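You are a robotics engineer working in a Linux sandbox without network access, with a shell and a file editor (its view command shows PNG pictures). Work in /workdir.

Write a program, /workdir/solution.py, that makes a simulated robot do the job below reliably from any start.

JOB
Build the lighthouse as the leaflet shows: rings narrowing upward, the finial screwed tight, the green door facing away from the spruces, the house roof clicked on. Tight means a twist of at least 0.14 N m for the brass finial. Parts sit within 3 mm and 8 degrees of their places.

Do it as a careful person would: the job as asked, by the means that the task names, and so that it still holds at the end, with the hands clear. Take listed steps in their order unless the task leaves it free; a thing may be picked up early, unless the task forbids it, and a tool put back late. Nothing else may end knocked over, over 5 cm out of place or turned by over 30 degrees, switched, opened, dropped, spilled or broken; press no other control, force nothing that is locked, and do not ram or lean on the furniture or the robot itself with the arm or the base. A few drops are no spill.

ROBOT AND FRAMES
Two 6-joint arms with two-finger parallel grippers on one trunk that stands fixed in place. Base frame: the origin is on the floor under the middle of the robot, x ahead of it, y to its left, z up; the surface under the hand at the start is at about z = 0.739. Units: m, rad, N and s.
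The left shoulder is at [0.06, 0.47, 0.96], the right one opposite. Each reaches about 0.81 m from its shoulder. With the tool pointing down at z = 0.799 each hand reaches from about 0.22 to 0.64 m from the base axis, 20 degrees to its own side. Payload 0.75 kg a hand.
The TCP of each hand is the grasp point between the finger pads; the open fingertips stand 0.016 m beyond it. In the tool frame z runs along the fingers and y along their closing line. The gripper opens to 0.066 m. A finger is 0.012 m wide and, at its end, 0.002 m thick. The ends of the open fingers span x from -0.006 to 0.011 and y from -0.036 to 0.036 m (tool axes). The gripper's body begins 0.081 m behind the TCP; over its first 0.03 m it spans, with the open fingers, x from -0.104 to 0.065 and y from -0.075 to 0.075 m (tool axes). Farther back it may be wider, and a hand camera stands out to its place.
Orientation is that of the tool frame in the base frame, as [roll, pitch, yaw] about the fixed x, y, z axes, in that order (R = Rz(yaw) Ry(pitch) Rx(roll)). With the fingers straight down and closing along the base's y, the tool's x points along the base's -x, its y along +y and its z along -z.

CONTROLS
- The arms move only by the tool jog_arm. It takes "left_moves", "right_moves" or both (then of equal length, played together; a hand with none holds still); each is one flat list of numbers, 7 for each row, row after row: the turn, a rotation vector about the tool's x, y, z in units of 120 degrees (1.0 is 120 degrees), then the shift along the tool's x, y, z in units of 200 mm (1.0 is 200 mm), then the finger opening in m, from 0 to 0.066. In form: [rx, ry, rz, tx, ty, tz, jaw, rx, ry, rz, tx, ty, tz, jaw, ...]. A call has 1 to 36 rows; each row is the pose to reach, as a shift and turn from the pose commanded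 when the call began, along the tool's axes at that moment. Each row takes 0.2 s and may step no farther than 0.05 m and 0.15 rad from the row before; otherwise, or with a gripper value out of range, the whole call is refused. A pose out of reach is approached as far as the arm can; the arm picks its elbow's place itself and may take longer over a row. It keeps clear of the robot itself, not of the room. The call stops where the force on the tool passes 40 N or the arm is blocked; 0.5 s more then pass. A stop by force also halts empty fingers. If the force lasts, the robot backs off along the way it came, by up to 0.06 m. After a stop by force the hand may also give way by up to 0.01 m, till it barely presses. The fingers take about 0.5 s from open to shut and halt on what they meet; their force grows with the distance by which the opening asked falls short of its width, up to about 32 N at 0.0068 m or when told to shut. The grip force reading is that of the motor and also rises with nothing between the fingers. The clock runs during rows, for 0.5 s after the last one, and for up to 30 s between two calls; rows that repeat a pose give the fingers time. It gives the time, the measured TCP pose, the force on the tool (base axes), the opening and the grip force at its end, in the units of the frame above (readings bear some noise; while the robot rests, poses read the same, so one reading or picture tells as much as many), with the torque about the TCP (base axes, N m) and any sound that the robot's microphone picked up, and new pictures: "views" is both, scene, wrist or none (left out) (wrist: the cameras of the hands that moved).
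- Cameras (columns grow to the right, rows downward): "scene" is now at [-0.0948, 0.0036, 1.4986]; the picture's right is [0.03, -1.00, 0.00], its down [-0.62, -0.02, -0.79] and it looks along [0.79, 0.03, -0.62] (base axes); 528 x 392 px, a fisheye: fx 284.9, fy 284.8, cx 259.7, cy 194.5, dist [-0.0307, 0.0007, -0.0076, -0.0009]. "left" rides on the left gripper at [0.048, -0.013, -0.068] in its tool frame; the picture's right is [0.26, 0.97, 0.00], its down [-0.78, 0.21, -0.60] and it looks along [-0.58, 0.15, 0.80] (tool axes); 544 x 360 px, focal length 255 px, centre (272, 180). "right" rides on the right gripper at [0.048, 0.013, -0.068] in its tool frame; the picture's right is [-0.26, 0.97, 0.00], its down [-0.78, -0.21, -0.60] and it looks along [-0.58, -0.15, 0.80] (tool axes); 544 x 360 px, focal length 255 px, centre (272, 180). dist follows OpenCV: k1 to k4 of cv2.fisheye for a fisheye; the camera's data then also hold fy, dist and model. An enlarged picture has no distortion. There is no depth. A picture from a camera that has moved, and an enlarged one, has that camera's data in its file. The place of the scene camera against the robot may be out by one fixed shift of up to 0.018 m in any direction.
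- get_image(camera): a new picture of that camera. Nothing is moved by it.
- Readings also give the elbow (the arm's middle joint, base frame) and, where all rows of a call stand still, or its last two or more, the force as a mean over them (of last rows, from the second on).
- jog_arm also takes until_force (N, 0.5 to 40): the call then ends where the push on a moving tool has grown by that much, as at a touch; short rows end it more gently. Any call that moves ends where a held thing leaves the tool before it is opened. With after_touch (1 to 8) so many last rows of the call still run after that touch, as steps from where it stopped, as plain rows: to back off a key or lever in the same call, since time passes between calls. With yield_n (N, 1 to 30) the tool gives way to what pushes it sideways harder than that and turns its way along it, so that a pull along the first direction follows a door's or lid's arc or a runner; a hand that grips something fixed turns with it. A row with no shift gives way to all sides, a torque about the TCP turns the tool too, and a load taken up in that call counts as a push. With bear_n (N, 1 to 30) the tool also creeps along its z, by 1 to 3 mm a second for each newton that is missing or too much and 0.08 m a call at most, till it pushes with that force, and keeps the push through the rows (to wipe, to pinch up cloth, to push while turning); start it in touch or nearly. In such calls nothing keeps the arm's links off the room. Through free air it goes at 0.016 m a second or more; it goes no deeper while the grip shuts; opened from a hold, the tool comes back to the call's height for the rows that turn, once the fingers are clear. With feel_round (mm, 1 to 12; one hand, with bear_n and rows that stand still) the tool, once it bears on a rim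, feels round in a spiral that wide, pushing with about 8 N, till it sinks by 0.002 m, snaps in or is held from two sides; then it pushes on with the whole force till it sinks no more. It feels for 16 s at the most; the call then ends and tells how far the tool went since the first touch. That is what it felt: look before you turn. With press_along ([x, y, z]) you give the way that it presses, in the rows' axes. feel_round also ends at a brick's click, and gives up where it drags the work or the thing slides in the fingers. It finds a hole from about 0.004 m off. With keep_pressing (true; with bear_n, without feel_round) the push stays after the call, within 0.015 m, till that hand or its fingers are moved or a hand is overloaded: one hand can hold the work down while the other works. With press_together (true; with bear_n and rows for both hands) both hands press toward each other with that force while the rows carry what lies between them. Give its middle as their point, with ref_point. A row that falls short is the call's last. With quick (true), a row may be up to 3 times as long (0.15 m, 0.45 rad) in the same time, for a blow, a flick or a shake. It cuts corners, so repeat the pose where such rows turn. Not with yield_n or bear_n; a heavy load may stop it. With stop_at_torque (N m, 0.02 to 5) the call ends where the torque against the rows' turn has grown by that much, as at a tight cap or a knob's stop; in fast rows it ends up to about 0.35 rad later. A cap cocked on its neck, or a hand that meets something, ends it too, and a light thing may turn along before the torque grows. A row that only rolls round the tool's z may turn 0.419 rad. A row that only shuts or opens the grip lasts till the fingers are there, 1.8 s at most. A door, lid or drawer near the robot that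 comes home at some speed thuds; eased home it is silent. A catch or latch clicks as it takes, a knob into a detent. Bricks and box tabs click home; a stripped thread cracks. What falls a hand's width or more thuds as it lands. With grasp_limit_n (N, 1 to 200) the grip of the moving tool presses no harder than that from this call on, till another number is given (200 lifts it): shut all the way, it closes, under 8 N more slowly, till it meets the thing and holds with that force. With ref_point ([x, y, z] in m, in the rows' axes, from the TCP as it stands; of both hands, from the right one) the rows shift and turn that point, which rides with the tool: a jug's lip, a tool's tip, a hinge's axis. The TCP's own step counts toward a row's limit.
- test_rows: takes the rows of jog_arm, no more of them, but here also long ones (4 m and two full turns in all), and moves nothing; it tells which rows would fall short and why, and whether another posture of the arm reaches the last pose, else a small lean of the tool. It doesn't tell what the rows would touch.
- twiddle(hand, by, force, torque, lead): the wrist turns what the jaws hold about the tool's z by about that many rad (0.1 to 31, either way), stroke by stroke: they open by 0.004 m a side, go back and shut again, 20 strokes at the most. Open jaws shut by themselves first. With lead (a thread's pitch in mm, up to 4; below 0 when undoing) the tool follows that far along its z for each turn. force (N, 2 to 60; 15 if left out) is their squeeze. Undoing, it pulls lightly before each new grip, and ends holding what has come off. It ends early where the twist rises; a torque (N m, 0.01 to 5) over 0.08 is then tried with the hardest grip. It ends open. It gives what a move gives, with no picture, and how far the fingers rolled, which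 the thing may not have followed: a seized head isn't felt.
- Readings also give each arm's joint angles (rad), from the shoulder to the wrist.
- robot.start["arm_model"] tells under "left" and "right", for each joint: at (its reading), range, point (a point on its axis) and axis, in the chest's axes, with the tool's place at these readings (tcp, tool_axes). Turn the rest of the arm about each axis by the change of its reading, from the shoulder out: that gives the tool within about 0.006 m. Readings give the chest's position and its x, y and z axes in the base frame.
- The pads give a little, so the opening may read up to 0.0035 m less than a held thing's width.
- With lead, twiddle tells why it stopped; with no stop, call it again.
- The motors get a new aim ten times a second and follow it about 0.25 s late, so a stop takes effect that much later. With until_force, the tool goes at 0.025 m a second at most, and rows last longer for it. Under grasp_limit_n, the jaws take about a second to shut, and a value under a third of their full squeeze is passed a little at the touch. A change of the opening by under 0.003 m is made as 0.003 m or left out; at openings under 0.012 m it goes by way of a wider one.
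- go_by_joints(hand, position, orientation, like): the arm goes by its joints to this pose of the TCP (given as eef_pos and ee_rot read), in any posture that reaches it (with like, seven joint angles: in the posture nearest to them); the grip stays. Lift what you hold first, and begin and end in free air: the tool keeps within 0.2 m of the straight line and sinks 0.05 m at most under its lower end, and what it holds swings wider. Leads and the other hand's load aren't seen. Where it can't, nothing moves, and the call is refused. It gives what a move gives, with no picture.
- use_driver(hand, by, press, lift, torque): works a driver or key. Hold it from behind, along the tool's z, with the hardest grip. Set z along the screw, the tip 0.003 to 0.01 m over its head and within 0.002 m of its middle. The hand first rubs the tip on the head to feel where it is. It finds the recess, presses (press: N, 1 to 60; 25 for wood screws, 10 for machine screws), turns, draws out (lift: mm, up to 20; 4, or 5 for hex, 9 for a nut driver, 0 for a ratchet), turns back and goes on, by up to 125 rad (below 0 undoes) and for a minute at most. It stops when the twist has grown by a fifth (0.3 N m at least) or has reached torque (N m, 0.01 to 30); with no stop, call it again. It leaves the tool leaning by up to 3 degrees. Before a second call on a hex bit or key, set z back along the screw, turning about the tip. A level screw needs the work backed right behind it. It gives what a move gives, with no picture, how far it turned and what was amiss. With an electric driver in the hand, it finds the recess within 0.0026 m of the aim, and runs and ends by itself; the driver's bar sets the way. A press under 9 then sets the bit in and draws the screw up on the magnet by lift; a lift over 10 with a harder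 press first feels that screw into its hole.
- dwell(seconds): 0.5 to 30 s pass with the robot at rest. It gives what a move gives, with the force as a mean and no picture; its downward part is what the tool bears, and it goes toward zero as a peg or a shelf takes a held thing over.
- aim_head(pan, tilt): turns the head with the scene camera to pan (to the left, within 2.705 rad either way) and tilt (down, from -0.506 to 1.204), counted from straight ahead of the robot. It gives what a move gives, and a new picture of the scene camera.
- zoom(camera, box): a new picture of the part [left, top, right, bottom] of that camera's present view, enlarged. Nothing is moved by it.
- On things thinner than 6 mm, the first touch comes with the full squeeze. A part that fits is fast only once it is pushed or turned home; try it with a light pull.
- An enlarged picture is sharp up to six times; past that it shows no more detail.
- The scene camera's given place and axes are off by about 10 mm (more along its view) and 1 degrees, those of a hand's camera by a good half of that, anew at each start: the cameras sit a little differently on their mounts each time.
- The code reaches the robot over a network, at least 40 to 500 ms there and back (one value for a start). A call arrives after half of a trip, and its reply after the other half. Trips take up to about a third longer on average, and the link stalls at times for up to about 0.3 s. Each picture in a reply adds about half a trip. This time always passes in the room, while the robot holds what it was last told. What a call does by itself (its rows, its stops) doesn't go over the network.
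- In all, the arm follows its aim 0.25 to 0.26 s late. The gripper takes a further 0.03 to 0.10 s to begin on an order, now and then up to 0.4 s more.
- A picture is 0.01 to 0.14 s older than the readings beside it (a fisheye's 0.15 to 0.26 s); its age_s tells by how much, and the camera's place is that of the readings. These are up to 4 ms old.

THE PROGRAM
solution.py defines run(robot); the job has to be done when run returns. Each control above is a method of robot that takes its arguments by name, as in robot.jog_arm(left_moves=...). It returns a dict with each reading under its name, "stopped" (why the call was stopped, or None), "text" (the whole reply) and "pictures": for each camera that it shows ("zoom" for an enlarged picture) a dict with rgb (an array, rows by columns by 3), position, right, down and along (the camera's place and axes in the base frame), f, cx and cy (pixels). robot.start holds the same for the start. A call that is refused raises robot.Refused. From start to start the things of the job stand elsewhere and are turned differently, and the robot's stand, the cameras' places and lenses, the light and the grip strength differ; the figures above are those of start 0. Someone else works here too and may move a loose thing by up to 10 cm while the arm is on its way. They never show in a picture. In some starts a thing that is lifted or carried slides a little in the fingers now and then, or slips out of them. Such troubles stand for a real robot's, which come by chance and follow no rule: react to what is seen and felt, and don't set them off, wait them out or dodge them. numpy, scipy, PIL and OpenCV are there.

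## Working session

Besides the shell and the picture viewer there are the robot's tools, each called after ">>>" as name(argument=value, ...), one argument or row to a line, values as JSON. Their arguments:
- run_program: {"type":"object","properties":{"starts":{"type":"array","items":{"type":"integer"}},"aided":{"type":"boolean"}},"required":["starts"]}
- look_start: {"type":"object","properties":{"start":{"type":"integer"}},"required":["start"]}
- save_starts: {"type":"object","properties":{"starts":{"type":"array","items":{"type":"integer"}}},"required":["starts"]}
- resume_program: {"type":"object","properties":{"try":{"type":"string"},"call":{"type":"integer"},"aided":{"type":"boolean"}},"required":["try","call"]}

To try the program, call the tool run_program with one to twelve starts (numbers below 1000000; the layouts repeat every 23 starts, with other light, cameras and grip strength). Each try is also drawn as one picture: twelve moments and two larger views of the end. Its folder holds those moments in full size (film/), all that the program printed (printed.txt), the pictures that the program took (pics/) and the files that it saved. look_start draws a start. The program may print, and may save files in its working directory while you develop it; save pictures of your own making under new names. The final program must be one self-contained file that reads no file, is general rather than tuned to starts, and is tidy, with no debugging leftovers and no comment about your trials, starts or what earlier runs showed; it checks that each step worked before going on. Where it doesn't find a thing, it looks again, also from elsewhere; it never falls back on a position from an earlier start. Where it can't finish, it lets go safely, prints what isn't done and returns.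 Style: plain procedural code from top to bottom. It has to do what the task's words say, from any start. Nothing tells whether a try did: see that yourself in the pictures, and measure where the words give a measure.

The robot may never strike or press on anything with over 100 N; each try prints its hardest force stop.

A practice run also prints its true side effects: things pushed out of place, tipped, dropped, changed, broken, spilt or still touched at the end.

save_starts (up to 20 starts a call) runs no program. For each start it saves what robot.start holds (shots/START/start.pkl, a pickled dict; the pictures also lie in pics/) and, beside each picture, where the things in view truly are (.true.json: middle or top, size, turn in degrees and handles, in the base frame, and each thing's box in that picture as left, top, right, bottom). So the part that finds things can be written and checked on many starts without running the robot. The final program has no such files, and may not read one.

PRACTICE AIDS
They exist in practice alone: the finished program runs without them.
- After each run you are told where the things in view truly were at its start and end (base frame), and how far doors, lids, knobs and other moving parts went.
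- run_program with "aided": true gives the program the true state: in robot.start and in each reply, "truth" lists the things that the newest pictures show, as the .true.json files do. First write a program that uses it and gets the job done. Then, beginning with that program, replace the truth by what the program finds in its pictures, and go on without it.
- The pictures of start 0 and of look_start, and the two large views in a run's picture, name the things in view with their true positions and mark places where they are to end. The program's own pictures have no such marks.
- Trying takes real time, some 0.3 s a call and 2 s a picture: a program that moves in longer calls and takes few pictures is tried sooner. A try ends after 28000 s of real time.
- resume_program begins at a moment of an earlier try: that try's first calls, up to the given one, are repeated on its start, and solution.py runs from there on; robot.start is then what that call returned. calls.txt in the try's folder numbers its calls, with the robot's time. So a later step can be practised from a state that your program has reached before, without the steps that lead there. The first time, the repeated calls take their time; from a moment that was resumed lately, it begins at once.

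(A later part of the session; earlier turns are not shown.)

```bash
cd /workdir && cat src/70_handle.py
```

```text
# ---------------------------------------------------------------- taking parts and putting them down


def locate(w, part):
    """Looks for a part that is not where it was, from the head and then from the hands."""
    watch_ledge(w)
    pic = scene_picture(w)
    review(w, pic)
    find_parts(w, pic, part)
    for arm in w.arms.values():
        for x, y in ((0.62, 0.08), (0.68, 0.25), (0.65, 0.45), (0.4, 0.45), (0.4, 0.15)):
            if part.T is None:
                options = view_poses(w, obstacles(w), arm, np.array([x, y * SIDE[arm.hand], w.table]), 0.27, 0.03)
                for q in sorted(options, key=lambda q: (links(arm.hand, q)[0] @ arm.mount)[2, 2])[:1]:
                    travel(w, arm, q)
                    find_parts(w, hand_picture(w, arm), part)
        park(w, arm)
    if part.T is None:
        raise Mishap('it is nowhere to be seen')


def inspect(w, arm, part):
    """Corrects the pose of a part by a picture from the hand; if that fails again where the head clearly sees it, the head is trusted."""
    found = refine(w, part, [*part.seen, hand_picture(w, arm)], part.T)
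    if found.support > 0.5 or found.sights[-1]['support'] > 0.3 and sits(part, found.T, part.T, 4 * MM, 10 * DEG):
        part.T = found.T
    elif not misses(part, part.T):
        part.missed.append(part.T)
        part.T = None
        raise Mishap('it is not where it was')


def opening(w, room, hand, T, least):
    """How far to open the fingers with the tool at T: wider than the least, as far as there is room."""
    q = joints_for(hand, way_in(T, 0)[:4])
    gaps = np.minimum(least + np.array([16, 12, 8, 4, 0]) * MM, WIDE)
    return max(gaps, key=lambda gap: min(clearance(w, room, hand, q, gap).min(), (gap - least) / 2 + 4 * MM))


def take(w, part):
    """Picks a part up in the way that suits its next station; returns the arm and that station."""
    for looks in range(3):
        chain = plan(w, part)[1]
        if not chain:
            part.T, part.blocked = None, part.blocked + 1
            raise Mishap('no grasp leads to its place')
        choice, start, stop = chain[0]
        hand, k, T = leg_of(part, start, choice)
        arm, before = w.arms[hand], joints_for(hand, shifted(T, -0.05 * T[:3, 2]))
        looked = looks == 2 or looks and np.abs(before - arm.q).max() < 0.3
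        park(w, other_arm(w, arm))
        arm.jaw = opening(w, obstacles(w, part), hand, T, part.openings[k]) if looked else WIDE
        travel(w, arm, before)
        if looked:
            break
        inspect(w, arm, part)
    reach_in(w, arm, T)
    part.T, part.seen, arm.release = None, [], part.openings[k]
    part.fast, w.clicked = part.name not in FASTENED, False
    grip(w, arm, 0.0)
    if abs(arm.gap + 1.5 * MM - part.widths[k]) > 5 * MM:
        raise Mishap('the grasp missed')
    hold(arm, part, inv(part.grasps[k]))
    onward(w, arm, [0.015 * Z], 0.003)
    onward(w, arm, [(start.rise - 0.015) * Z], 0.008)
    return arm, stop


def reach_in(w, arm, T):
    """Moves the open fingers, ever more slowly, along their length to T."""
    for back, step in ((0.025, 0.008), (0.012, 0.005), (0.005, 0.003), (0, 0.003), (0, 0.003), (0, 0.003)):
        if norm((arm.tcp - T)[:3, 3]) > 2 * MM:
            move(w, arm, shifted(T, -back * T[:3, 2]), step)


def hold(arm, part, H):
    arm.held, arm.load = H, np.pad(apply(H, part.shell[::8]), ((0, 0), (0, 1)))


def let_go(w, arm, least):
    """Opens the fingers and draws them back."""
    relax(w, arm)
    arm.held, arm.load = None, NO_LOAD
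    grip(w, arm, opening(w, obstacles(w), arm.hand, arm.tcp, least))
    move(w, arm, shifted(arm.tcp, -0.05 * arm.tcp[:3, 2]), 0.005)


def look_in_hand(w, arm, part, pic):
    """Corrects how the hand holds a part, which may have slid or swung between the fingers."""
    def tried(H):
        sight = dict(pic=pic, mesh=part.mesh, others=others, place=lambda x: C @ pose(turn(x[3:]), x[:3]) @ H)
        x = fit([sight], [0.75 * MM, 0.25 * MM, 0.75 * MM, 0.0075, 0.025, 0.0075], (20, 12, 8, 5, 3))[0]
        score = (sight['hit'] - 0.3).sum() * sight['line']['spacing']
        return SimpleNamespace(score=score, support=sight['support'], H=arm.mount @ sight['place'](x), sights=[sight])

    C, others = inv(arm.mount), screens(w, pic, part, arm.tcp @ arm.held)
    found = tried(arm.held)
    if found.support < 0.75:
        swung = best_of(tried(arm.mount @ slide(pic, part.mesh, C @ pose(about(1, swing)) @ arm.held, 8 * MM, 8 * MM, others, 8)[1])
                        for swing in np.linspace(-0.75, 0.75, 7))
        found = swung if swung.score > 1.15 * found.score + 10 and swung.support > min(0.8, found.support + 0.3) else found
    if found.support > 0.3:
        R = shortest_turn(arm.held[:3, 2], found.H[:3, 2]) @ arm.held[:3, :3] if part.round else found.H[:3, :3]
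        hold(arm, part, pose(R, found.H[:3, 3]))
    return found


def look_at_seat(w, arm, part, pic, seat):
    """The small shift and turn by which the place of seat seems to differ, to this hand in this posture, from where it is known to be."""
    def seeming(x):
        return nudged(pose(p=arm.tcp[:3, 3]), x) @ pose(p=-arm.tcp[:3, 3])

    C = inv(pic['camera'])
    marks = [(MAST, w.ledge)] * seat.on_rod + [(base.mesh, base.T) for base in [seat.base] if base and base.done]
    things = [(other.mesh, other.T) for other in w.parts if other.done] + [(part.mesh, part.T if arm.held is None else arm.tcp @ arm.held)]
    sights = [dict(pic=pic, mesh=mesh, others=[*pic['screens'], *((other, C @ U) for other, U in things if other is not mesh)],
                   place=lambda x, T=T, k=k: C @ seeming(x) @ level_nudge(T, x[3 + 3 * k:] * (k > 0)))
              for k, (mesh, T) in enumerate([*marks, (LEDGE, w.ledge)])]
    x = fit(sights, [0.4 * MM] * 3 + [0.002] * 3 + [0.25 * MM, 0.25 * MM, 0.002] * len(marks), (14, 8, 5, 3))[0]
    if np.concatenate([[1] * 10, *(s['hit'] for s in sights)]).mean() < 0.3:
        raise Mishap('the ledge is not where it was')
    return SimpleNamespace(change=seeming(x), sights=sights)


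def find_stop(w, arm, part, stop):
    """The station, as planned if it can be, and the turn there that suit the way in which the part is really held."""
    def stations():
        if stop:
            yield station(w, held, stop.T, stop.rise, seat=stop.seat)
            yield from (altered(goal, seat=part) for goal in goals_for(w, held))
        for faces in (part.faces, [arm.held[2, :3], -(arm.tcp @ arm.held)[2, :3]]):
            yield from sorted(rests_for(w, altered(held, faces=faces)), key=lambda rest: rest.costs[choice].min() + 9 * bool(rest.seat))

    held = altered(part, grasps=inv(arm.held)[None], openings=[arm.release])
    room, choice = obstacles(w), HANDS.index(arm.hand)
    for option in stations():
        check(w, room, held, option, choice)
        if np.isfinite(option.costs[choice].min()):
            return option, part.turns[option.costs[choice].argmin()]
    raise Mishap('it cannot be put down as it is held')


def give_of(arm):
    """How far (m) the tool gives way to each newton from below."""
    return jacobian(arm.hand, arm.q)[:, 2] ** 2 @ GIVE


def lower(w, arm, floor, push, stride=2.0):
    """Lowers the tool, by about stride newtons at a time, until it is at the level floor or pushes that hard."""
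    for _ in range(20):
        held_back = arm.tcp[2, 3] - links(arm.hand, arm.aim)[0][2, 3] - 1.5 * MM
        if arm.tcp[2, 3] < floor or max(arm.force[2] - arm.friction, 0.6 * held_back / give_of(arm)) > push:
            break
        onward(w, arm, [-np.clip(stride * give_of(arm), 1.5 * MM, 2 * stride * MM) * Z])
    return arm.tcp[2, 3] < floor


def approach(w, arm, T, heights):
    """Comes down to just above T with all joints running one way, and notes the force that friction alone shows."""
    for height in heights:
        move(w, arm, shifted(T, height * MM * Z), 0.003)
    arm.friction = min(arm.force[2], 1.5 + 3 * MM / give_of(arm))


def enter(w, arm, part, T, tries):
    """Seeks the socket whose rim the held part would touch with the tool at T; tells whether the part has sunk in.

    Each try comes down a little farther in or out and, if it meets the rim, sweeps from side to side.
    """
    outward, sideways = about(2, arm.q[0]).T[:2] * MM
    floor = T[2, 3] - max(3.2 * MM, (part.socket - 6.5 * MM) * (not part.on_rod))
    for k, offset in enumerate(tries):
        approach(w, arm, shifted(T, offset * outward + np.sin(2 * k) * sideways), (6, 2.5) if k else (12, 6, 2.5))
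        if not lower(w, arm, floor + (k == 0) * 1.5 * MM, 1.5):
            onward(w, arm, np.outer([6, -12, 9, -3], sideways), 1.5 * MM)
        sunk = lower(w, arm, floor, 3)
        if is_caught(w, arm) if part.name == 'finial' else sunk:
            return True
        move(w, arm, shifted(T, 0.012 * Z))
    return False


def is_caught(w, arm):
    """Whether the held part, with the push taken off, stays put when the hand tugs it to either side."""
    sideways, places = about(2, arm.q[0])[:, 1], []
    relax(w, arm)
    for shift in (5, -10, 10, -5):
        onward(w, arm, [shift * MM * sideways], 0.003)
        places.append(arm.tcp[:3, 3] @ sideways)
    return np.ptp(places) < 5 * MM


def put(w, arm, part, stop):
    """Brings the held part to a station, or to any rest, and sets it down or into its socket."""
    stop, spin = find_stop(w, arm, part, stop)
    travel(w, arm, withdrawn(arm.hand, joints_for(arm.hand, shifted(stop.T @ spin @ inv(arm.held), stop.rise * Z)), 0.04, 0.03))
    for tries in ((0, 0.8, -0.8), (0, 1.5, -1.5, 0.5), (-0.5, 2.3, -2.3, 1, -1, 3.2, -3.2), (0, 1, -1)):
        pic = hand_picture(w, arm)
        look_in_hand(w, arm, part, pic)
        if stop.seat:
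            look_at_seat(w, arm, part, pic, stop.seat)
        stop, spin = find_stop(w, arm, part, stop)
        travel(w, arm, joints_for(arm.hand, shifted(stop.T @ spin @ inv(arm.held), stop.rise * Z)))
        if insert(w, arm, part, stop, spin, tries) if stop.seat else set_down(w, arm, stop.T @ spin @ inv(arm.held)):
            break
        onward(w, arm, [(stop.T[2, 3] + stop.rise - (arm.tcp @ arm.held)[2, 3]) * Z], 0.004)
    else:
        raise Mishap('it does not go in')
    let_go(w, arm, arm.release)
    part.T = (goal_of(w, stop.seat) if stop.seat else stop.T) @ spin
    return stop


def set_down(w, arm, T):
    approach(w, arm, T, (12, 4))
    lower(w, arm, T[2, 3] - MM, 1.5)
    return True


def insert(w, arm, part, stop, spin, tries):
    """Puts the held part into its socket or on the rod; tells whether it is in."""
    pic = hand_picture(w, arm)
    look_in_hand(w, arm, part, pic)
    goal = look_at_seat(w, arm, part, pic, stop.seat).change @ goal_of(w, stop.seat) @ spin
    home, rim = (goal @ pose(p=height * Z) @ inv(arm.held) for height in (0, part.socket))
    if not enter(w, arm, part, rim, tries):
        return False
    if part.name == 'finial':
        lower(w, arm, rim[2, 3] - 7 * MM, 2)
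        return True
    if part.on_rod:
        if not lower(w, arm, rim[2, 3] - 8 * MM, 5):
            return False
        grip(w, arm, 0.0, 8)
        way = goal[:3, 2] * ((home + stop.T - goal_of(w, part) - links(arm.hand, arm.aim)[0])[2, 3] + 2 * MM)
        onward(w, arm, [way], 0.006)
        return True
    lower(w, arm, home[2, 3] - 4 * MM, 5, 4)
    look_in_hand(w, arm, part, hand_picture(w, arm))
    return sits(part, arm.tcp @ arm.held, goal, 7 * MM, 12 * DEG)


def sits(part, T, goal, within, askew):
    """Whether a part at T is at goal, within a distance and an angle."""
    off = inv(goal) @ T
    angle = angle_between(off[:3, 2], Z) if part.round else min(norm(turn_vector(off @ spin)) for spin in part.turns)
    return norm(apply(off, part.middle) - part.middle) < within and angle < askew


def is_home(w, part, T):
    """Whether a part that is seen at T is in its place; those in shallow pockets are judged more strictly."""
    return part.fast and sits(part, T, goal_of(w, part), *((3 * MM, 4 * DEG) if part.boxy else (4.5 * MM, 10 * DEG)))


def confirm(w, arm, part):
    """Checks with two cameras that a part sits in its place."""
    close = hand_picture(w, arm)
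    park(w, arm)
    watch_ledge(w)
    pics = [close, scene_picture(w, apply(part.T, part.middle))]
    expected, *rivals = (fit_part(w, part, pics, T, 0.06, 5 * MM, aside=0.2 * MM + 0.003 * part.seat[2])
                         for T in [part.T, *lookalikes(part, part.T) * (part.name not in FASTENED)])
    found = likeliest(expected, rivals)
    shown = max(s['support'] for s in found.sights) > 0.55
    part.done = shown and is_home(w, part, found.T)
    part.T = found.T if part.done or shown and found is not expected else None
    return found
```

```bash
cd /workdir && cat src/75_screw.py src/80_tow.py src/89_world.py src/45_motion.py
```

```text
# ---------------------------------------------------------------- screwing the finial tight

SEATED, TIGHT, AMPLE = 0.14, 0.2, 0.29  # N m, as the wrist reads a twist together with its own friction
LEAD = 0.2 * MM  # by which the hand sinks for each rad
MOST_TURNS = 20


def stroke_for(w, part):
    """The arm, the tool's first pose and the angle of the best stroke round the finial's place: long, with the fingers leaning little."""
    room, best = obstacles(w, part), (0,)
    for arm, lean in itertools.product(w.arms.values(), np.arange(0, 61, 7.5) * DEG):
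        T = tool(goal_of(w, part)[:3, 3] + 7 * MM * Z, np.arange(0, 360, 15) * DEG, lean) @ pose(p=np.array([-3.5, 0, -13]) * MM)
        q = joints_for(arm.hand, shifted(T, 0.008 * Z))
        good = (leeway(q) > 0.1) & (clearance(w, room, arm.hand, q, 0.036) > 4 * MM)
        linked = good & np.roll(good, 1) & (np.abs(q - np.roll(q, 1, 0)).max(1) < 0.9)
        steps = np.cumprod([np.roll(linked, k) for k in range(20)], 0).sum(0)
        worth = (steps.max() - 2) * np.exp(-lean) * (1 + 0.01 * q[0, 2])
        if worth > best[0]:
            best = worth, arm, T[steps.argmax()], steps.max() * 15 * DEG
    if best[0] == 0:
        raise Mishap('no hand can turn it')
    return best[1:]


def swing(w, arm, axis, angle, sink):
    """Turns the tool clockwise about the upright line through a point while it sinks."""
    share = np.linspace(0, 1, 25)
    poses = pose(about(2, -angle * share), axis - np.outer(share ** 0.5, sink * Z)) @ shifted(links(arm.hand, arm.aim)[0], -axis)
    drive(w, arm, joints_for(arm.hand, poses), 0.043)


def straddle(w, arm, part, T):
    """Brings the open fingers round the finial, where the hand sees the tower; T is their pose, counted from there."""
    known = goal_of(w, part)[:3, 3]
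    axis = apply(look_at_seat(w, arm, part, hand_picture(w, arm), part).change, known)
    place_ledge(w, shifted(w.ledge, (axis - known) * [1, 1, 0]))
    for _ in range(8):
        if norm(((arm.tcp - T)[:3, 3] - axis) * [1, 1, 0.6]) > 1.2 * MM:
            move(w, arm, shifted(T, axis))
    return axis


def stroke(w, arm, part, T, force, angles):
    """Grips the finial, turns it by one angle after another until the twist is ample, lets go and turns back; returns the greatest twist."""
    axis, twist, turned = straddle(w, arm, part, T), 0, 0
    grip(w, arm, 0.0, force)
    if arm.gap < 0.01:
        part.T = None
        raise Mishap('it is not on the stud')
    arm.aim = arm.q
    for angle in angles:
        if twist < AMPLE:
            swing(w, arm, axis, angle, angle * LEAD)
            twist, turned = max(twist, arm.torque[2]), turned + angle
    w.turns += turned / (2 * np.pi)
    relax(w, arm)
    grip(w, arm, arm.release)
    swing(w, arm, axis, -turned, 0)
    return twist


def tighten(w, part):
    """Runs the finial down with a grip that slips before the thread is harmed, and nips it up with the full grip; returns the arm."""
    if w.turns >= MOST_TURNS:
        raise Mishap('it does not get tight')
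    arm, T, angle = stroke_for(w, part)
    park(w, other_arm(w, arm))
    arm.jaw = arm.release = 0.036
    travel(w, arm, np.clip(joints_for(arm.hand, shifted(T, 0.008 * Z - 0.025 * T[:3, 2])), LOWEST, HIGHEST))
    part.T, part.fast = goal_of(w, part), False
    T = shifted(T, -part.T[:3, 3])
    while not part.fast and w.turns < MOST_TURNS:
        if stroke(w, arm, part, T, 20, [angle - 30 * DEG, 15 * DEG, 15 * DEG]) > SEATED:
            part.fast = stroke(w, arm, part, T, 200, [7.5 * DEG] * 7) > TIGHT
    let_go(w, arm, arm.release)
    return arm


# ---------------------------------------------------------------- drawing the ledge within reach

SWAY = 0.0145  # m2; how a ledge that is pulled by its rod shares its motion between sliding and turning


def towed(w, pull):
    """The poses through which the ledge trails when its rod is pulled along the table."""
    poses = [w.ledge]
    for _ in range(10):
        rod = apply(poses[-1], np.array([*ROD, 0]) * MM)
        yaw = np.cross(rod - poses[-1][:3, 3], pull / 10)[2] / SWAY
        poses.append(pose(about(2, yaw), rod + pull / 10) @ shifted(poses[-1], -rod))
    return poses


def overreach(w, ledge):
    """A cost for the places that lie far from the hand nearest to their part, and for a rod over which no hand can point straight down."""
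    cost = 0
    for part in w.parts:
        if not part.done:
            spans = [norm((apply(ledge, part.seat / w.size) - SHOULDER[hand])[:2]) for hand in HANDS]
            own = min(spans) if part.T is None else spans[int(part.T[1, 3] < 0)]
            cost += np.clip(own - 0.63, 0, 0.08) + 10 * max(min(spans) - (0.525 if part.name == 'finial' else 0.67), 0)
    return cost


def tracks_for(w, fixed, loose):
    """The tracks of the ledge, past fixed and loose things, that are worth their trouble; the best first."""
    stay, tracks = overreach(w, w.ledge) - 0.25, []
    for x, y in itertools.product(np.arange(-0.3, 0.05, 0.015), np.arange(-0.15, 0.16, 0.015)):
        if np.hypot(x, y) < stay:
            track = towed(w, np.array([x, y, 0]))
            cost = overreach(w, track[-1]) + np.hypot(x, y) + 30 * max(0.255 - apply(track[-1], LEDGE['V'])[:, 0].min(), 0)
            for points, weight in ((fixed, 100), (loose, 20)):
                if cost < stay:
                    free = [outside(LEDGE_RIM, apply(inv(T), points)).min() for T in track]
                    cost += weight * max(0, *(np.minimum(free[0] + np.linspace(0, 0.015, len(free)), 0.018) - free))
            tracks += [(cost, track)] * bool(cost < stay)
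    return [track for _, track in sorted(tracks, key=lambda pair: pair[0])]


def tow_for(w):
    """An arm, and its joint angles along the way, to draw the ledge nearer by the foot of the rod or the rings on it."""
    fixed = np.concatenate([np.linspace(*w.leaflet), *(apply(T, shell(PAD['V'], 0.01)) for T in w.mats)])
    loose = np.concatenate([w.leaflet, *(apply(part.T, part.shell[::10]) for part in w.parts if part.T is not None and not rides(w, part))])
    height, heading, lean, roll = np.array(list(itertools.product((43, 64, 85), range(0, 360, 15), (53, 60, 68, 76), (0, 180)))).T
    holds = tool((np.array([*ROD, DECK]) + np.outer(height, Z)) * MM * w.size, heading * DEG, lean * DEG, roll * DEG)
    tracks = tracks_for(w, fixed, loose)
    for track in tracks[::len(tracks) // 20 + 1]:
        room, around, best = obstacles(w), cKDTree(np.concatenate([fixed, loose])), (0,)
        tools = scaled(np.array(track), 1 / w.size) @ holds[:, None]
        for arm in w.arms.values():
            paths = joints_for(arm.hand, np.concatenate([way_in(tools[:, 0], 0)[:, 3:0:-1], tools], 1))
            for path, worth in zip(paths, np.minimum(leeway(paths).min(1), 0.25) / height):
                if worth > best[0]:
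                    free = min(clearance(w, room, arm.hand, path[:4], WIDE).min(), clearance(w, around, arm.hand, path, WIDE).min() - 4 * MM)
                    best = max(best, (worth * np.clip(free / (8 * MM) - 0.3, 0, 1), arm, path), key=lambda option: option[0])
        if best[0] > 0:
            return best[1:]


def fetch_ledge(w, arm, path):
    """Slides the ledge to where the hands can work on it."""
    w.tows += 1
    park(w, other_arm(w, arm))
    arm.jaw = arm.release = WIDE
    travel(w, arm, path[0])
    if watch_ledge(w) < 3 * MM:
        reach_in(w, arm, links(arm.hand, path[3])[0])
        grip(w, arm, 0.0)
        if arm.gap > 5 * MM:
            taken, aim = arm.tcp, links(arm.hand, path[-1])[0]
            drive(w, arm, path[3:], 0.008)
            onward(w, arm, [(aim - arm.tcp)[:3, 3] * [0.8, 0.8, 0]], 0.004)
            place_ledge(w, level_nudge(w.ledge, difference(arm.tcp @ inv(taken) @ w.ledge, w.ledge)[[0, 1, 5]]))
        let_go(w, arm, WIDE)
    park(w, arm)
    watch_ledge(w)
    review(w, scene_picture(w))
    put_hardest_first(w)


# ---------------------------------------------------------------- the job


def new_world(robot):
    w = SimpleNamespace(robot=robot, arms={hand: new_arm(hand, robot.start) for hand in HANDS}, table=0.739, furniture=None, parts=[],
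                        clicked=False, turns=0, tows=0, lens=robot.start['pictures']['scene'])
    note(w, robot.start)
    return w


def recover(w, part):
    """Gently sets down or lets go of what a hand still holds, and takes both arms out of the way."""
    for arm in w.arms.values():
        arm.pace = PACE / 3
        for attempt in range(4):
            try:
                note(w, w.robot.dwell(seconds=0.5))
                if arm.held is not None and arm.gap > 4 * MM and attempt < 2 and not is_threaded(w, part, arm.tcp @ arm.held):
                    put(w, arm, part, None)
                elif arm.jaw == 0:
                    let_go(w, arm, arm.release)
                park(w, arm)
                break
            except (Mishap, w.robot.Refused) as trouble:
                print(f'{arm.hand} arm: {trouble}')
        arm.pace = PACE
    watch_ledge(w)


def work_at(w, part):
    """Brings a part one stage nearer to sitting in its place."""
    if part.T is None:
        locate(w, part)
    if part.seen and is_home(w, part, part.T):
        part.done = True
    elif part.name == 'roof' and sits(part, part.T, goal_of(w, part), 4.5 * MM, 10 * DEG):
        confirm(w, press_on(w, part), part)
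    elif part.name == 'finial' and sits(part, part.T, goal_of(w, part), 0.015, np.inf):
        confirm(w, tighten(w, part), part)
    elif part.blocked and is_hemmed_in(w, part):
        sweep(w, part)
    else:
        arm, stop = take(w, part)
        if put(w, arm, part, stop).seat is part and part.fast:
            confirm(w, arm, part)


def next_part(w):
    """The part that is due; where the order is free, one that could not be grasped waits for the others."""
    due = [part for part in w.parts if not part.done and part.tries < 12 and (part.base is None or part.base.done)]
    return min([part for part in due if part.name in ANY_ORDER] or due[:1], key=lambda part: part.blocked, default=None)


def build(w):
    """Mounts the parts that are not yet in place, in their order, and then looks the model over."""
    for part in w.parts:
        part.tries = 0
    while part := next_part(w):
        try:
            if tow := w.tows < 8 and tow_for(w):
                fetch_ledge(w, *tow)
            else:
                part.tries += 1
                work_at(w, part)
        except (Mishap, w.robot.Refused) as trouble:
            print(f'{part.name}: {trouble}')
            recover(w, part)
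    watch_ledge(w)
    review(w, scene_picture(w))


def run(robot):
    w = new_world(robot)
    for _ in range(3):
        try:
            if not w.parts:
                get_bearings(w)
            if not all(part.done for part in w.parts):
                build(w)
        except (Mishap, robot.Refused) as trouble:
            print(trouble)
    left = [part.name for part in w.parts if not part.done] if w.parts else ['all parts']
    print('Not in place or not fast: ' + ', '.join(left) if left else 'The lighthouse is built.')


# ---------------------------------------------------------------- moving the soft arms

PLAY = np.array([3, 17, 7.5, 3, 3, 3.5]) * 1e-3  # rad by which friction holds each joint back
GIVE = np.array([0, 3.1, 1.5, 6, 8, 0]) * 1e-3  # rad by which each joint sinks under 1 N m of the arm's weight
# Spreads of what the readings do not show: the joints' zeros, their bending under load, the base's height and tilt.
FLAWS = np.array([8, 10, 10, 30, 30, 50, 1.5, 2, 3, 3, 2, 8, 8]) * 1e-3
PACE = 0.036  # m for each row through free air


class Mishap(Exception):
    """A step has not gone as planned."""


def read_pose(reply, hand):
    roll, pitch, yaw = reply[hand + '_ee_rot']
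    return pose(about(2, yaw) @ about(1, pitch) @ about(0, roll), reply[hand + '_eef_pos'])


def new_arm(hand, start):
    angles = joints_for(hand, read_pose(start, hand))
    picture = prepare(start['pictures'][hand])
    return SimpleNamespace(hand=hand, command=links(hand, angles - GIVE * weight_torque(hand, angles))[0], jaw=WIDE,
                           flaws=0 * FLAWS, play=0.8 * PLAY, way=np.zeros(6), gain=np.ones(3),
                           load=NO_LOAD, held=None, pace=PACE, mount=inv(read_pose(start, hand)) @ picture['given'])


def true_pose(hand, angles, flaws):
    T = links(hand, angles + flaws[:6] + np.pad(flaws[6:10], 1) * weight_torque(hand, angles))[0]
    return pose(turn([*flaws[11:13], 0]), SHOULDER[hand] + flaws[10] * Z) @ shifted(T, -SHOULDER[hand])


def true_angles(arm, angles):
    """The joint angles at which a flawless arm would have its tool where this one has it at these readings."""
    return joints_for(arm.hand, true_pose(arm.hand, angles, arm.flaws))


def read_angles(arm, q):
    """The readings at which the tool is where a flawless arm has it at q."""
    base = pose(turn([*arm.flaws[11:13], 0]), SHOULDER[arm.hand] + arm.flaws[10] * Z)
    angles = joints_for(arm.hand, shifted(inv(base) @ links(arm.hand, q)[0], SHOULDER[arm.hand])) - arm.flaws[:6]
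    return angles - np.pad(arm.flaws[6:10], 1) * weight_torque(arm.hand, angles)


def note(w, reply):
    """Takes the arms' state from a reply."""
    for hand, arm in w.arms.items():
        arm.angles = joints_for(hand, read_pose(reply, hand))
        arm.q = true_angles(arm, arm.angles)
        arm.tcp, arm.gap = links(hand, arm.q)[0], reply[hand + '_finger_gap']
        arm.force = np.array(reply.get(hand + '_mean force', reply[hand + '_contact_force']))
        arm.torque = np.array(reply[hand + '_torque'])
    w.reply, w.clicked = reply, w.clicked or 'snap' in reply['text']
    return reply


def send(w, arm, commands, **options):
    """Plays commanded joint angles as rows of jog_arm."""
    knots = [joints_for(arm.hand, arm.command), *np.clip(commands, LOWEST - 0.12, HIGHEST + [0.1, 0.015, 0.1, 0.1, 0.08, 0.1])]
    poses = links(arm.hand, np.concatenate([spaced(arm.hand, pair, 0.047)[1:] for pair in zip(knots, knots[1:])]))[0]
    for k in range(0, len(poses), 36):
        rows = [[*turn_vector(T) / (120 * DEG), *T[:3, 3] / 0.2, arm.jaw] for T in inv(arm.command) @ poses[k:k + 36]]
        reply = note(w, w.robot.jog_arm(**{arm.hand + '_moves': np.ravel(rows).tolist()}, **options))
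        arm.command = poses[k:k + 36][-1]
        if reply['stopped'] or 'out of reach' in reply['text']:
            arm.command, arm.aim = read_pose(reply, arm.hand), arm.q
            raise Mishap(reply['stopped'] or 'a pose was out of reach')


def lag(arm, angles, way):
    """How far the joints read from their commands; way tells, from -1 to 1, how each is pulled against its friction."""
    return GIVE * weight_torque(arm.hand, angles) - arm.play * way


def drive(w, arm, knots, step, **options):
    """Moves through true joint angles, leading each joint by its lag; returns the readings to be expected."""
    path = read_angles(arm, spaced(arm.hand, knots, step, ease=step > 0.01))
    ways = [arm.way]
    for change in np.diff(path, axis=0):
        ways.append(np.clip(ways[-1] + change / 0.0015, -1, 1))
    arm.way, arm.aim = ways[-1], knots[-1]
    commands = (path - lag(arm, path, np.array(ways)))[1:]
    send(w, arm, [*commands, commands[-1]], **options)
    return path[-1]


def follow(w, arm, knots, step):
    """Moves through free air and learns from where the joints come to rest how the command has drifted."""
    expected = drive(w, arm, [arm.q, *knots], step)
    miss = np.clip(arm.angles - expected, -0.1, 0.1) * (np.abs(arm.way) > 0.9)
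    arm.command = nudged(arm.command, 0.6 * difference(*links(arm.hand, np.array([expected + miss, expected]))[0]))
    arm.play = np.clip(arm.play - 0.2 * np.clip(miss, -0.01, 0.01) * arm.way, 0.2 * PLAY, 2 * PLAY)


def line(hand, q, T):
    """Joint angles along the straight way of the tool from q to T."""
    start = links(hand, q)[0]
    return joints_for(hand, np.array([nudged(start, t * difference(T, start)) for t in np.linspace(0, 1, 9)[1:]]))


def move(w, arm, T, step=0.004):
    follow(w, arm, line(arm.hand, arm.q, T), step)


def onward(w, arm, shifts, step=0.002):
    """Moves on from the last aim by one shift after another, wherever the tool is held back."""
    knots = [arm.aim]
    for shift in shifts:
        knots += list(line(arm.hand, knots[-1], shifted(links(arm.hand, knots[-1])[0], shift)))
    drive(w, arm, knots, step)


def relax(w, arm):
    """Takes the push off the joints, so that friction holds them where they are."""
    arm.way = np.zeros(6)
    drive(w, arm, [arm.q, arm.q], MM)


def travel(w, arm, goal, room=None):
    follow(w, arm, route(w, room or obstacles(w), arm, goal), arm.pace)


def grip(w, arm, jaw, force=200):
    arm.jaw = jaw
    send(w, arm, [joints_for(arm.hand, arm.command)] * 2, grasp_limit_n=force)


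def other_arm(w, arm):
    return w.arms[HANDS[arm.hand == 'left']]


def park(w, arm):
    """Takes an arm out of the way, where it is also told its pose afresh."""
    goal = joints_for(arm.hand, tool([0.25, 0.68 * SIDE[arm.hand], 1.0], 40 * DEG * SIDE[arm.hand]))
    if np.abs(goal - arm.q).max() > 0.2:
        follow(w, arm, [goal] if w.furniture is None else route(w, obstacles(w), arm, goal), arm.pace)
        arm.command = links(arm.hand, goal)[0]
        note(w, w.robot.go_by_joints(hand=arm.hand, position=arm.command[:3, 3].tolist(), like=list(w.reply[arm.hand + '_joint angles']),
                                     orientation=Rotation.from_matrix(arm.command[:3, :3]).as_euler('xyz').tolist()))
```

```bash
cd /workdir && cat ct.py && cat tmp/p5.py && cat exp/head.py && cat ed.py
```

```text
# offline cases: for run,c in cases(name,*runs): w,arm,part=setup(run,c)
from hp import *
import functools
cv2.setNumThreads(1)
NAMES={'tower plinth':'plinth','railed gallery':'gallery','amber lens':'lens','lantern window':'window','lantern dome':'dome','keeper house':'house','brick chimney':'chimney','oil shed':'shed','toy spruce':'spruce'}
fl=functools.cache(files)
def folder(run): return glob.glob(f'/workdir/runs/*{run}')[-1]
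class Pics:
    class Refused(Exception): pass
    def __init__(s,run,k): s.F,s.L=fl(run); s.k=k
    def last(s): return next(l[2] for l in s.L[s.k::-1] if 'left_eef_pos' in l[2])
    def __getattr__(s,name):
        def f(**kw):
            if name not in ('zoom','get_image'): return dict(s.last(),stopped=None,text='')
            s.k+=1
            while s.L[s.k][0]!=name: s.k+=1
            r=dict(s.L[s.k][2]); r['pictures']={c:dict(p,rgb=np.array(Image.open(s.F[s.k]).convert('RGB'))) for c,p in r['pictures'].items()}; return r
        return f
@functools.cache
def base(run):
    d=folder(run); return restore(None,d,min(int(f.split('/w')[-1][:-4]) for f in glob.glob(d+'/w[0-9]*.pkl')))
@functools.lru_cache(4)
def scene(run,call):
    w=SimpleNamespace(**vars(base(run))); w.robot=Pics(run,call-11); return scene_picture(w)
def cases(name,*runs):
    return [(run,c) for run in runs for c in pickle.load(open(folder(run)+'/cases.pkl','rb')) if c['name']==name]
def setup(run,c):
    b=base(run); w=SimpleNamespace(**vars(b)); w.arms={h:SimpleNamespace(**vars(a)) for h,a in b.arms.items()}
    w.parts=[SimpleNamespace(**{**vars(p),**s,'missed':list(s['missed']),'seen':[]}) for p,s in zip(b.parts,c['parts'])]
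    for p in w.parts:
        if p.base: p.base=w.parts[[q is p.base for q in b.parts].index(True)]
    part=w.parts[c['part']]; part.seen=[scene(run,k) for k in c['parts'][c['part']]['seen'] if k and c['name'] in ('inspect',)]
    w.ledge,w.mats=c['ledge'],list(c['mats']); w.robot=Pics(run,c['call']); note(w,w.robot.last())
    if c['name'] in ('take','locate'): w.furniture=furniture(w)
    for h,a in w.arms.items(): a.held=c['held'][h]
    return w,w.arms.get(c['hand']),part
def truths(run,call):
    out={}
    for l in fl(run)[1][:call+1]:
        if l[2]['pictures']:
            now={}
            for t in l[2].get('truth') or []: now.setdefault(NAMES.get(t['name'],t['name']),[]).append(t)
            out.update(now)
    return out
def error(run,call,w,part,T):
    """position error in the ledge's terms, tilt error, yaw error"""
    tr=truths(run,call); led=tr['granite ledge'][0]
    if part.name not in tr: return None
    off=apply(w.ledge,(LEDGE['V'].min(0)*[1,1,0]+LEDGE['V'].max(0))/2)-led['centre']
    c=apply(T,(part.shell.min(0)+part.shell.max(0))/2)-off; t=min(tr[part.name],key=lambda t:norm(c-t['centre'])); d=(c-t['centre'])/MM
    if part.name=='spruce' and norm(d)>25: return None
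    n=360/len(part.turns); yaw=(np.arctan2(T[1,0],T[0,0])/DEG-t['yaw']+n/2)%n-n/2
    return np.array([*d,np.arccos(np.clip(T[2,2],-1,1))/DEG-t['tilt'],yaw*(not part.round and t['tilt']<30)])
def show(n=48,cols=8,name='/workdir/tmp/a.png'):
    ims=[cv2.imdecode(j,1) for _,t,j in S.IMS][:n]; sheet(ims,min(cols,len(ims)),name)
import sys; sys.path.insert(0,'/workdir')
from ct import *
for run in sys.argv[1:]:
    for r,c in [x for x in cases('take',run) if base(run).parts[x[1]['part']].name=='finial'][:1]:
        w,arm,part=setup(r,c); cost,chain=S.plan(w,part)
        P(run,round(cost,1),[(leg_of(part,a,ch)[0],np.round(b.T[:3,3],2).tolist(),round(float(b.T[2,2]),1),round(np.arccos(min(1,-leg_of(part,b,ch)[2][2,2]))/DEG)) for ch,a,b in chain])


import pickle, time, os, sys, traceback, builtins
cv2.setNumThreads(1)
np.set_printoptions(linewidth=200, suppress=True, precision=1)
CAP = [1500, 4200, 2]; LOG = []; TR = open('trace.txt', 'a', buffering=1) if os.getcwd() != '/workdir' else None; T0 = time.time(); SHORT = []
def tr(*a): builtins.print(len(LOG) - 1, *a, file=TR)
def print(*a): tr('PRINT', *a); SHORT.append(f'{len(LOG) - 1} ' + ' '.join(map(str, a))[:70])
def extra(r):
    return ' | '.join(l for l in r['text'].split('\n') if not l.startswith(('time_s', 'left_', 'right_', 'left joints', 'right joints', 'chest', 'head pan', 'taken', 'stops so')) and 'times; it has' not in l)
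class Logged:
    def __init__(s, robot):
        s.r = robot; s.start = robot.start; s.Refused = robot.Refused; LOG.append(('start', {}, s.slim(robot.start), 0))
    def slim(s, r):
        r = dict(r); r['pictures'] = {c: {k: v for k, v in p.items() if k != 'rgb'} for c, p in r.get('pictures', {}).items()}; return r
    def __getattr__(s, name):
        def f(**kw):
            t = time.time()
            if len(LOG) > CAP[0] or t - T0 > CAP[1] or sum('NOT DONE' in x for x in SHORT) >= CAP[2]: raise SystemError('cap')
            try: r = getattr(s.r, name)(**kw)
            except s.Refused as e: LOG.append((name, kw, dict(text='REFUSED ' + str(e), pictures={}), 0)); tr('REFUSED', name, e); raise
            LOG.append((name, kw, s.slim(r), time.time() - t))
            if extra(r): tr('   ~', name, extra(r)[:300])
            return r
        return f
def light(pic): return {k: (np.uint8(np.clip(v, 0, 255)) if k == 'rgb' else v) for k, v in pic.items() if isinstance(k, str) and k != 'tone'}
def save(w, name):
    seen = [p.seen for p in w.parts]
    for p in w.parts: p.seen = [1] * len(p.seen); p.found = None
    big = [{k: vars(p).pop(k) for k in ('mesh', 'blurred', 'shell', 'grasps', 'widths', 'costs')} for p in w.parts]
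    pickle.dump({k: v for k, v in vars(w).items() if k not in ('robot', 'reply', 'furniture', 'lens')}, open(name, 'wb'))
    for p, s, b in zip(w.parts, seen, big): p.seen = s; vars(p).update(b)
    if not os.path.exists('scene.pkl') and any(seen): pickle.dump((w.lens, light(next(s for s in seen[::-1] if s)[0])), open('scene.pkl', 'wb'))
def restore(robot, folder, call):
    w = SimpleNamespace(**pickle.load(open(f'{folder}/w{call}.pkl', 'rb')), robot=robot); vars(w).setdefault('turns', 0); vars(w).setdefault('tows', 0); w.furniture = furniture(w)
    w.lens, scene = pickle.load(open(f'{folder}/scene.pkl', 'rb')); scene['rgb'] = np.float32(scene['rgb']); fresh = new_kit(w.size)
    for p in w.parts:
        q = next(q for q in fresh if q.name == p.name and norm(q.seat[:2] - p.seat[:2]) < .005)
        vars(p).update({k: v for k, v in vars(q).items() if k not in ('T', 'seen', 'base', 'done')}); p.seen = [scene] * len(p.seen[:1])
    if robot: note(w, robot.start if 'left_eef_pos' in robot.start else robot.dwell(seconds=0.5))
    return w
def auto(robot):
    import glob; now = robot.dwell(seconds=0.5)
    for d in sorted(glob.glob('/workdir/runs/0[1-9]*') + glob.glob('/workdir/runs/[1-9]*'))[::-1]:
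        if os.path.exists(d + '/scene.pkl') and os.path.exists(d + '/log.pkl'):
            L = pickle.load(open(d + '/log.pkl', 'rb'))
            for k in sorted(int(f.split('/w')[-1][:-4]) for f in glob.glob(d + '/w[0-9]*.pkl')):
                r = next(l[2] for l in L[k::-1] + [(0, 0, now)] if 'time_s' in l[2])
                if -1 < now['time_s'] - r['time_s'] < 40 and r is not now and all(norm(np.subtract(r[h + '_eef_pos'], now[h + '_eef_pos'])) < .002 for h in HANDS): tr('restored', d, k); return restore(robot, d, k)
IMS = []
def shot(sights, text):
    for pic in {id(s['pic']): s['pic'] for s in sights}.values():
        S = [s for s in sights if s['pic'] is pic]; uv = np.concatenate([s['line']['uv'] for s in S]); size = 240
        if len(uv): c = (uv.min(0) + uv.max(0)) / 2; half = (uv.max(0) - uv.min(0)).max() / 2 + 20
        else: c = np.array(pic['rgb'].shape[1::-1]) / 2; half = c[0]
        k = size / 2 / half; A = np.array([[k, 0, size / 2 - k * c[0]], [0, k, size / 2 - k * c[1]]])
        im = cv2.warpAffine(pic['rgb'], A, (size, size), flags=cv2.INTER_LINEAR).clip(0, 255).astype(np.uint8)
        for s in S:
            for p, hh in zip(s['line']['uv'], s['hit']):
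                q = A @ [*p, 1]; cv2.circle(im, (int(q[0] * 16), int(q[1] * 16)), 9, (0, 255, 255) if hh > 0.5 else (255, 0, 255), -1, cv2.LINE_AA, 4)
        cv2.putText(im, f'{len(LOG) - 1} {text}', (3, 14), 0, 0.42, (255, 255, 0), 1, cv2.LINE_AA); IMS.append((len(LOG) - 1, text, cv2.imencode('.jpg', im)[1]))
def diff(T, U, at=0 * Z): return f'{(apply(T, at) - apply(U, at)) / MM} {turn_vector(T @ inv(U)) / DEG}'
def wrap(name, before=None, after=None):
    f = globals()[name]
    def g(*a, **k):
        b = before(*a, **k) if before else None; r = f(*a, **k)
        if after: after(r, b, *a, **k)
        return r
    globals()[name] = g
def _mount(w, part):
    if part.tries == 1: tr('=====', part.name, f'{time.time() - T0:.0f}s'); save(w, f'w{len(LOG) - 1}.pkl')
    else: tr('--- try', part.tries, part.name)
    if part.tries == 11: print('NOT DONE', part.name)
wrap('work_at', _mount); wrap('get_bearings', None, lambda r, b, w: save(w, f'w{len(LOG) - 1}.pkl'))
wrap('sweep_for', None, lambda r, b, w, part: print('sweep', part.name, r and f'{r[0].hand} {r[2] / MM} lean {np.arccos(min(-r[1][2, 2], 1)) / DEG:.0f} h {(r[1][2, 3] - w.table) / MM:.0f}'))
def _plan(r, b, w, part):
    d = ''
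    for choice, a, b in r[1]:
        h, k, A = leg_of(part, a, choice); B = leg_of(part, b, choice)[2]; d += f' g{k // 528}.{k % 6}{h[0]}{np.arccos(np.clip(-A[2, 2], -1, 1)) / DEG * np.sign(A[2, 0]):.0f}>{np.arccos(np.clip(-B[2, 2], -1, 1)) / DEG * np.sign(B[2, 0]):.0f}' + ('R' if b.seat is None else f'G{(b.T - goal_of(w, part))[2, 3] / MM:.0f}' if b.seat is part else 'H')
    tr('plan', part.name, f'{r[0]:.1f}', d)
wrap('plan', None, _plan)
def _refine(r, b, w, part, pics, T):
    if 'hand' in pics[-1]: tr('inspect', diff(r.T, T, part.middle), f'{r.support:.2f} tilt {np.arccos(min(r.T[2, 2], 1)) / DEG:.0f}'); shot(r.sights[-1:], f'insp {r.support:.2f}')
wrap('refine', None, _refine)
wrap('find_parts', lambda w, *a: [p for p in w.parts if p.T is None], lambda r, b, w, *a: [(tr('found', p.name, None if p.T is None else f'{p.T[:3, 3] / MM} tilt {np.arccos(min(p.T[2, 2], 1)) / DEG:.0f} {p.found.support:.2f}'), p.T is None or shot(p.found.sights, 'found ' + p.name)) for p in b])
wrap('grip', None, lambda r, b, w, arm, jaw, *a: tr('grip', jaw, a, f'gap {arm.gap / MM:.1f}', 'off', (inv(links(arm.hand, arm.aim)[0]) @ arm.tcp)[:3, 3] / MM, 'F', arm.force))
wrap('look_in_hand', lambda w, arm, *a: arm.held, lambda r, b, w, arm, part, pic: (tr('inhand', diff(arm.held, b, part.middle), f'{r.support:.2f}'), shot(r.sights, f'hand {r.support:.2f}')))
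wrap('look_at_seat', None, lambda r, b, w, arm, *a: (tr('seat', diff(r.change, np.eye(4), arm.tcp[:3, 3]), [(len(s['hit']), round(float(s['support']), 2)) for s in r.sights]), shot(r.sights, 'seat')))
REF = [np.eye(4)]
def _enter(w, arm, *a): REF[0] = next(x for x in a if isinstance(x, np.ndarray)); tr('enter q', np.round(arm.q, 2).tolist(), f'give {give_of(arm) / MM:.2f}')
wrap('enter', _enter); wrap('set_down', _enter)
wrap('approach', None, lambda r, b, w, arm, T, h: tr('  appr', (arm.tcp - REF[0])[:3, 3] / MM, 'aim', (T - REF[0])[:2, 3] / MM, 'rot', turn_vector(arm.tcp @ inv(T)) / DEG, 'F', arm.force))
wrap('onward', None, lambda r, b, w, arm, s, *a: tr('  on', np.round(np.sum(s, 0)[2] / MM, 1), (arm.tcp - REF[0])[:3, 3] / MM, 'lag', round((arm.tcp - links(arm.hand, arm.aim)[0])[2, 3] / MM, 1), 'F', arm.force))
wrap('sits', None, lambda r, b, part, T, goal, *a: norm((T - goal)[:3, 3]) < .04 and tr('sits', r, diff(T, goal, part.middle)))
wrap('watch_ledge', None, lambda r, b, w: r > .7 * MM and (print if r > 3 * MM else tr)(f'ledge moved {r / MM:.1f}'))
wrap('confirm', None, lambda r, b, w, arm, part: (tr('confirm', part.done, [round(float(s['support']), 2) for s in r.sights]), shot(r.sights, f'conf {part.done}'), part.done or print('unconfirmed', part.name)))
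wrap('calibrate', None, lambda r, b, w, *a: tr('calibrated', w.size, w.table, *[a.flaws * 1e3 for a in w.arms.values()]))
def state(w, arm, text): tr(text, (arm.tcp - links(arm.hand, arm.aim)[0])[:3, 3] / MM, 'rot', turn_vector(arm.tcp @ inv(links(arm.hand, arm.aim)[0])) / DEG, 'F', arm.force, 'M', np.round(arm.torque, 2).tolist(), f'roll {-arm.torque @ arm.tcp[:3, 2]:.3f} gap {arm.gap / MM:.1f} grip', w.reply[arm.hand + '_grip_force'])
wrap('swing', None, lambda r, b, w, arm, axis, angle, *a, **k: state(w, arm, f'  swing {angle / DEG:.0f}'))
wrap('let_go', lambda w, arm, *a: state(w, arm, 'let go'))
wrap('straddle', None, lambda r, b, w, arm, part, T: tr('straddle', (r - part.T[:3, 3]) / MM, 'in tool', apply(inv(arm.tcp), r) / MM))
wrap('press_for', None, lambda r, b, w, part: (REF.__setitem__(0, r[1]), tr('press', r[0].hand, f'lean {np.arccos(min(-r[1][2, 2], 1)) / DEG:.0f}', np.round(joints_for(r[0].hand, r[1]), 2).tolist())))
wrap('drive', None, lambda r, b, w, arm, *a, **k: sys._getframe(2).f_code.co_name == 'press_on' and tr('  push', (arm.tcp - REF[0])[:3, 3] / MM, 'F', arm.force, f'gap {arm.gap / MM:.1f}'))
wrap('stroke_for', None, lambda r, b, w, part: tr('stroke', r[0].hand, f'lean {np.arccos(-r[1][2, 2]) / DEG:.0f} angle {r[2] / DEG:.0f}', np.round(joints_for(r[0].hand, r[1]), 2).tolist()))
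def _tow(r, b, w):
    if r:
        A, B = links(r[0].hand, r[1][[3, -1]])[0]; TOW[:] = [B @ inv(A) @ w.ledge]; tr('tow', r[0].hand, diff(B, A), f'over {overreach(w, w.ledge):.2f}>{overreach(w, TOW[0]):.2f}')
def _tow0(w):
    if TOW: tr('towed off by', diff(w.ledge, TOW.pop(), np.array([*ROD, 0]) * MM), [round(float(norm((goal_of(w, w.parts[-1])[:3, 3] - SHOULDER[h])[:2])), 3) for h in HANDS])
TOW = []; wrap('tow_for', _tow0, _tow)
wrap('is_caught', None, lambda r, b, w, arm: tr('caught', r, truth(w, 'finial')))
def truth(w, name): return [(t['centre'], t['yaw'], t['tilt']) for t in w.reply.get('truth', []) if name in t['name']]
wrap('stroke', None, lambda r, b, w, arm, *a: tr('twist', r, f'turns {w.turns:.1f} {time.time() - T0:.0f}s'))
wrap('tighten', lambda w, part: (tr('saved'), save(w, f'w{len(LOG) - 1}.pkl')))
CASES = []
def snap(name):
    def f(w, *a):
        part = next(x for x in a if hasattr(x, 'seat') and hasattr(x, 'mesh')); arm = next((x.hand for x in a if hasattr(x, 'flaws')), None)
        CASES.append(dict(name=name, call=len(LOG) - 1, part=[p is part for p in w.parts].index(True), hand=arm, ledge=w.ledge, mats=list(w.mats),
                          parts=[dict(T=p.T, done=p.done, fast=p.fast, missed=list(p.missed), seen=[s.get('call') for s in p.seen]) for p in w.parts],
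                          held={h: x.held for h, x in w.arms.items()}))
    wrap(name, f)
for _n in ('inspect', 'look_in_hand', 'confirm', 'locate', 'take'): snap(_n)
wrap('scene_picture', None, lambda r, b, *a: r.update(call=len(LOG) - 1))
def guarded(body):
    def run(robot):
        global T0; T0 = time.time()
        try: body(Logged(robot))
        except Exception: tr(traceback.format_exc()); SHORT.append(traceback.format_exc()[-500:])
        pickle.dump(LOG, open('log.pkl', 'wb')); pickle.dump(IMS, open('ims.pkl', 'wb')); pickle.dump(CASES, open('cases.pkl', 'wb')); TR.flush()
        import resource; builtins.print(f'{len(LOG)} calls {time.time() - T0:.0f}s cpu {time.process_time():.0f}s {resource.getrusage(0).ru_maxrss // 1024}MB;', '; '.join(SHORT)[-900:])
    return run
run = guarded(run)
def sub(f,a,b,n=1):
    import glob; f=(glob.glob(f'/workdir/src/{f}*') or [f])[0]
    s=open(f).read(); assert s.count(a)>=1,(f,a); assert n==0 or s.count(a)==n,(f,a,s.count(a)); open(f,'w').write(s.replace(a,b))
def redef(name,new):
    """replace top-level function name by new text"""
    import glob,re
    for f in glob.glob('/workdir/src/*.py'):
        s=open(f).read(); m=re.search(r'^def %s\(.*?(?=^\S|\Z)'%name,s,re.S|re.M)
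        if m: open(f,'w').write(s[:m.start()]+(new.strip('\n')+'\n\n\n' if new.strip() else '')+s[m.end():]); return
    raise KeyError(name)
```

```bash
cd /workdir && for d in runs/019* runs/020* runs/021* runs/027* runs/030* runs/031*; do echo -n "$(basename $d): "; awk '/===== bell post/{f=1;next} /=====/{f=0} f' $d/trace.txt | grep -E "plan|grip 0.0" | awk '/plan/{p=$0;next}{n=split(p,a," "); s=""; for(i=6;i<=n;i++) s=s" "a[i]; printf "[%s gap %s]", s, $6}'; echo; done
```

```text
019_start0: [ g0.1r0>-0G0 gap 14.5][ g0.1r0>-0G0 gap 44.6]
019_start3: [ g0.1r-30>-30G0 gap 16.4][ g0.1r-30>-30G0 gap 49.4][ g1.5l-40>45G0 gap 19.7][ g1.5l-40>45G0 gap 41.8][ g0.5l-47>38G0 gap 15.8][ g0.5l-47>38G0 gap 37.4][ g0.5l-47>37G0 gap 15.8][ g0.5l-47>37G0 gap 33.8][ g0.5l-47>37G0 gap 15.2][ g0.5l-47>37G0 gap 33.7]
019_start5: [ g0.5r0>0G0 gap 16.1][ g0.5r0>0G0 gap 45.1]
019_start7: [ g0.1r-15>-15G0 gap 14.9][ g0.1r-15>-15G0 gap 44.8]
020_start2: [ g0.1r-18>45G0 gap 14.1][ g0.1r-18>45G0 gap 33.3]
020_start4: [ g0.1r-30>-30G0 gap 15.1][ g0.1r-30>-30G0 gap 36.4]
020_start6: [ g0.1r-30>-30G0 gap 16.2][ g0.1r-30>-30G0 gap 41.3]
020_start9: [ g0.1r-38>-37G0 gap 16.3][ g0.1r-38>-37G0 gap 33.3]
021_start1: [ gap 9.0][ gap 65.8][ g0.5r32>-52G0 gap 14.0][ g0.5r32>-52G0 gap 49.0]
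021_start10: [ g0.5r-15>-15G0 gap 15.2][ g0.5r-15>-15G0 gap 48.2]
021_start11: [ g0.1r0>0G0 gap 15.5][ g0.1r0>0G0 gap 49.6]
021_start8: [ g0.1r-7>-7G0 gap 13.9][ g0.1r-7>-7G0 gap 31.9]
027_start24: [ gap 7.0][ gap 65.8][ g0.5r32>-52G0 gap 14.0][ g0.5r32>-52G0 gap 49.0]
027_start26: [ g0.1r-36>-37G0 gap 16.4][ g0.1r-36>-37G0 gap 37.2]
027_start29: 
027_start33: [ g0.5r-15>-15G0 gap 15.5][ g0.5r-15>-15G0 gap 40.6]
030_start37: [ g0.1r-15>-15G0 gap 14.8][ g0.1r-15>-15G0 gap 44.6]
030_start40: [ g0.1r0>0G0 gap 14.3][ g0.1r0>0G0 gap 40.3]
030_start41: [ g0.1r-30>-30G0 gap 15.2][ g0.1r-30>-30G0 gap 40.2]
030_start43: [ g0.1r-22>-23G0 gap 15.7][ g0.1r-22>-23G0 gap 36.4]
030_start44: [ g0.1r-7>-7G0 gap 14.6][ g0.1r-7>-7G0 gap 39.7]
030_start45: [ g0.1r-22>-23G0 gap 15.0][ g0.1r-22>-23G0 gap 35.9]
031_start35: [ g0.5r36>35R g0.5r47>-38G0 gap 13.6][ g0.5r36>35R g0.5r47>-38G0 gap 40.6][ g0.5r47>-38G0 gap 15.0][ g0.5r47>-38G0 gap 36.6][ g0.2l33>-68G0 gap 24.6][ g0.2l33>-68G0 gap 46.7][ gap 24.8][ gap 53.9][ gap 24.8][ gap 42.7]
031_start36: [ g0.5r40>-45G0 gap 16.0][ g0.5r40>-45G0 gap 41.0]
031_start38: [ g0.1r-22>-23G0 gap 15.6][ g0.1r-22>-23G0 gap 32.5]
031_start39: [ g0.1r-38>-38G0 gap 15.2][ g0.1r-38>-38G0 gap 40.6]
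031_start42: [ g0.2r-37>-37G0 gap 16.7][ g0.2r-37>-37G0 gap 48.6]
031_start63: [ g0.1r0>-0G0 gap 14.9][ g0.1r0>-0G0 gap 36.7]
```

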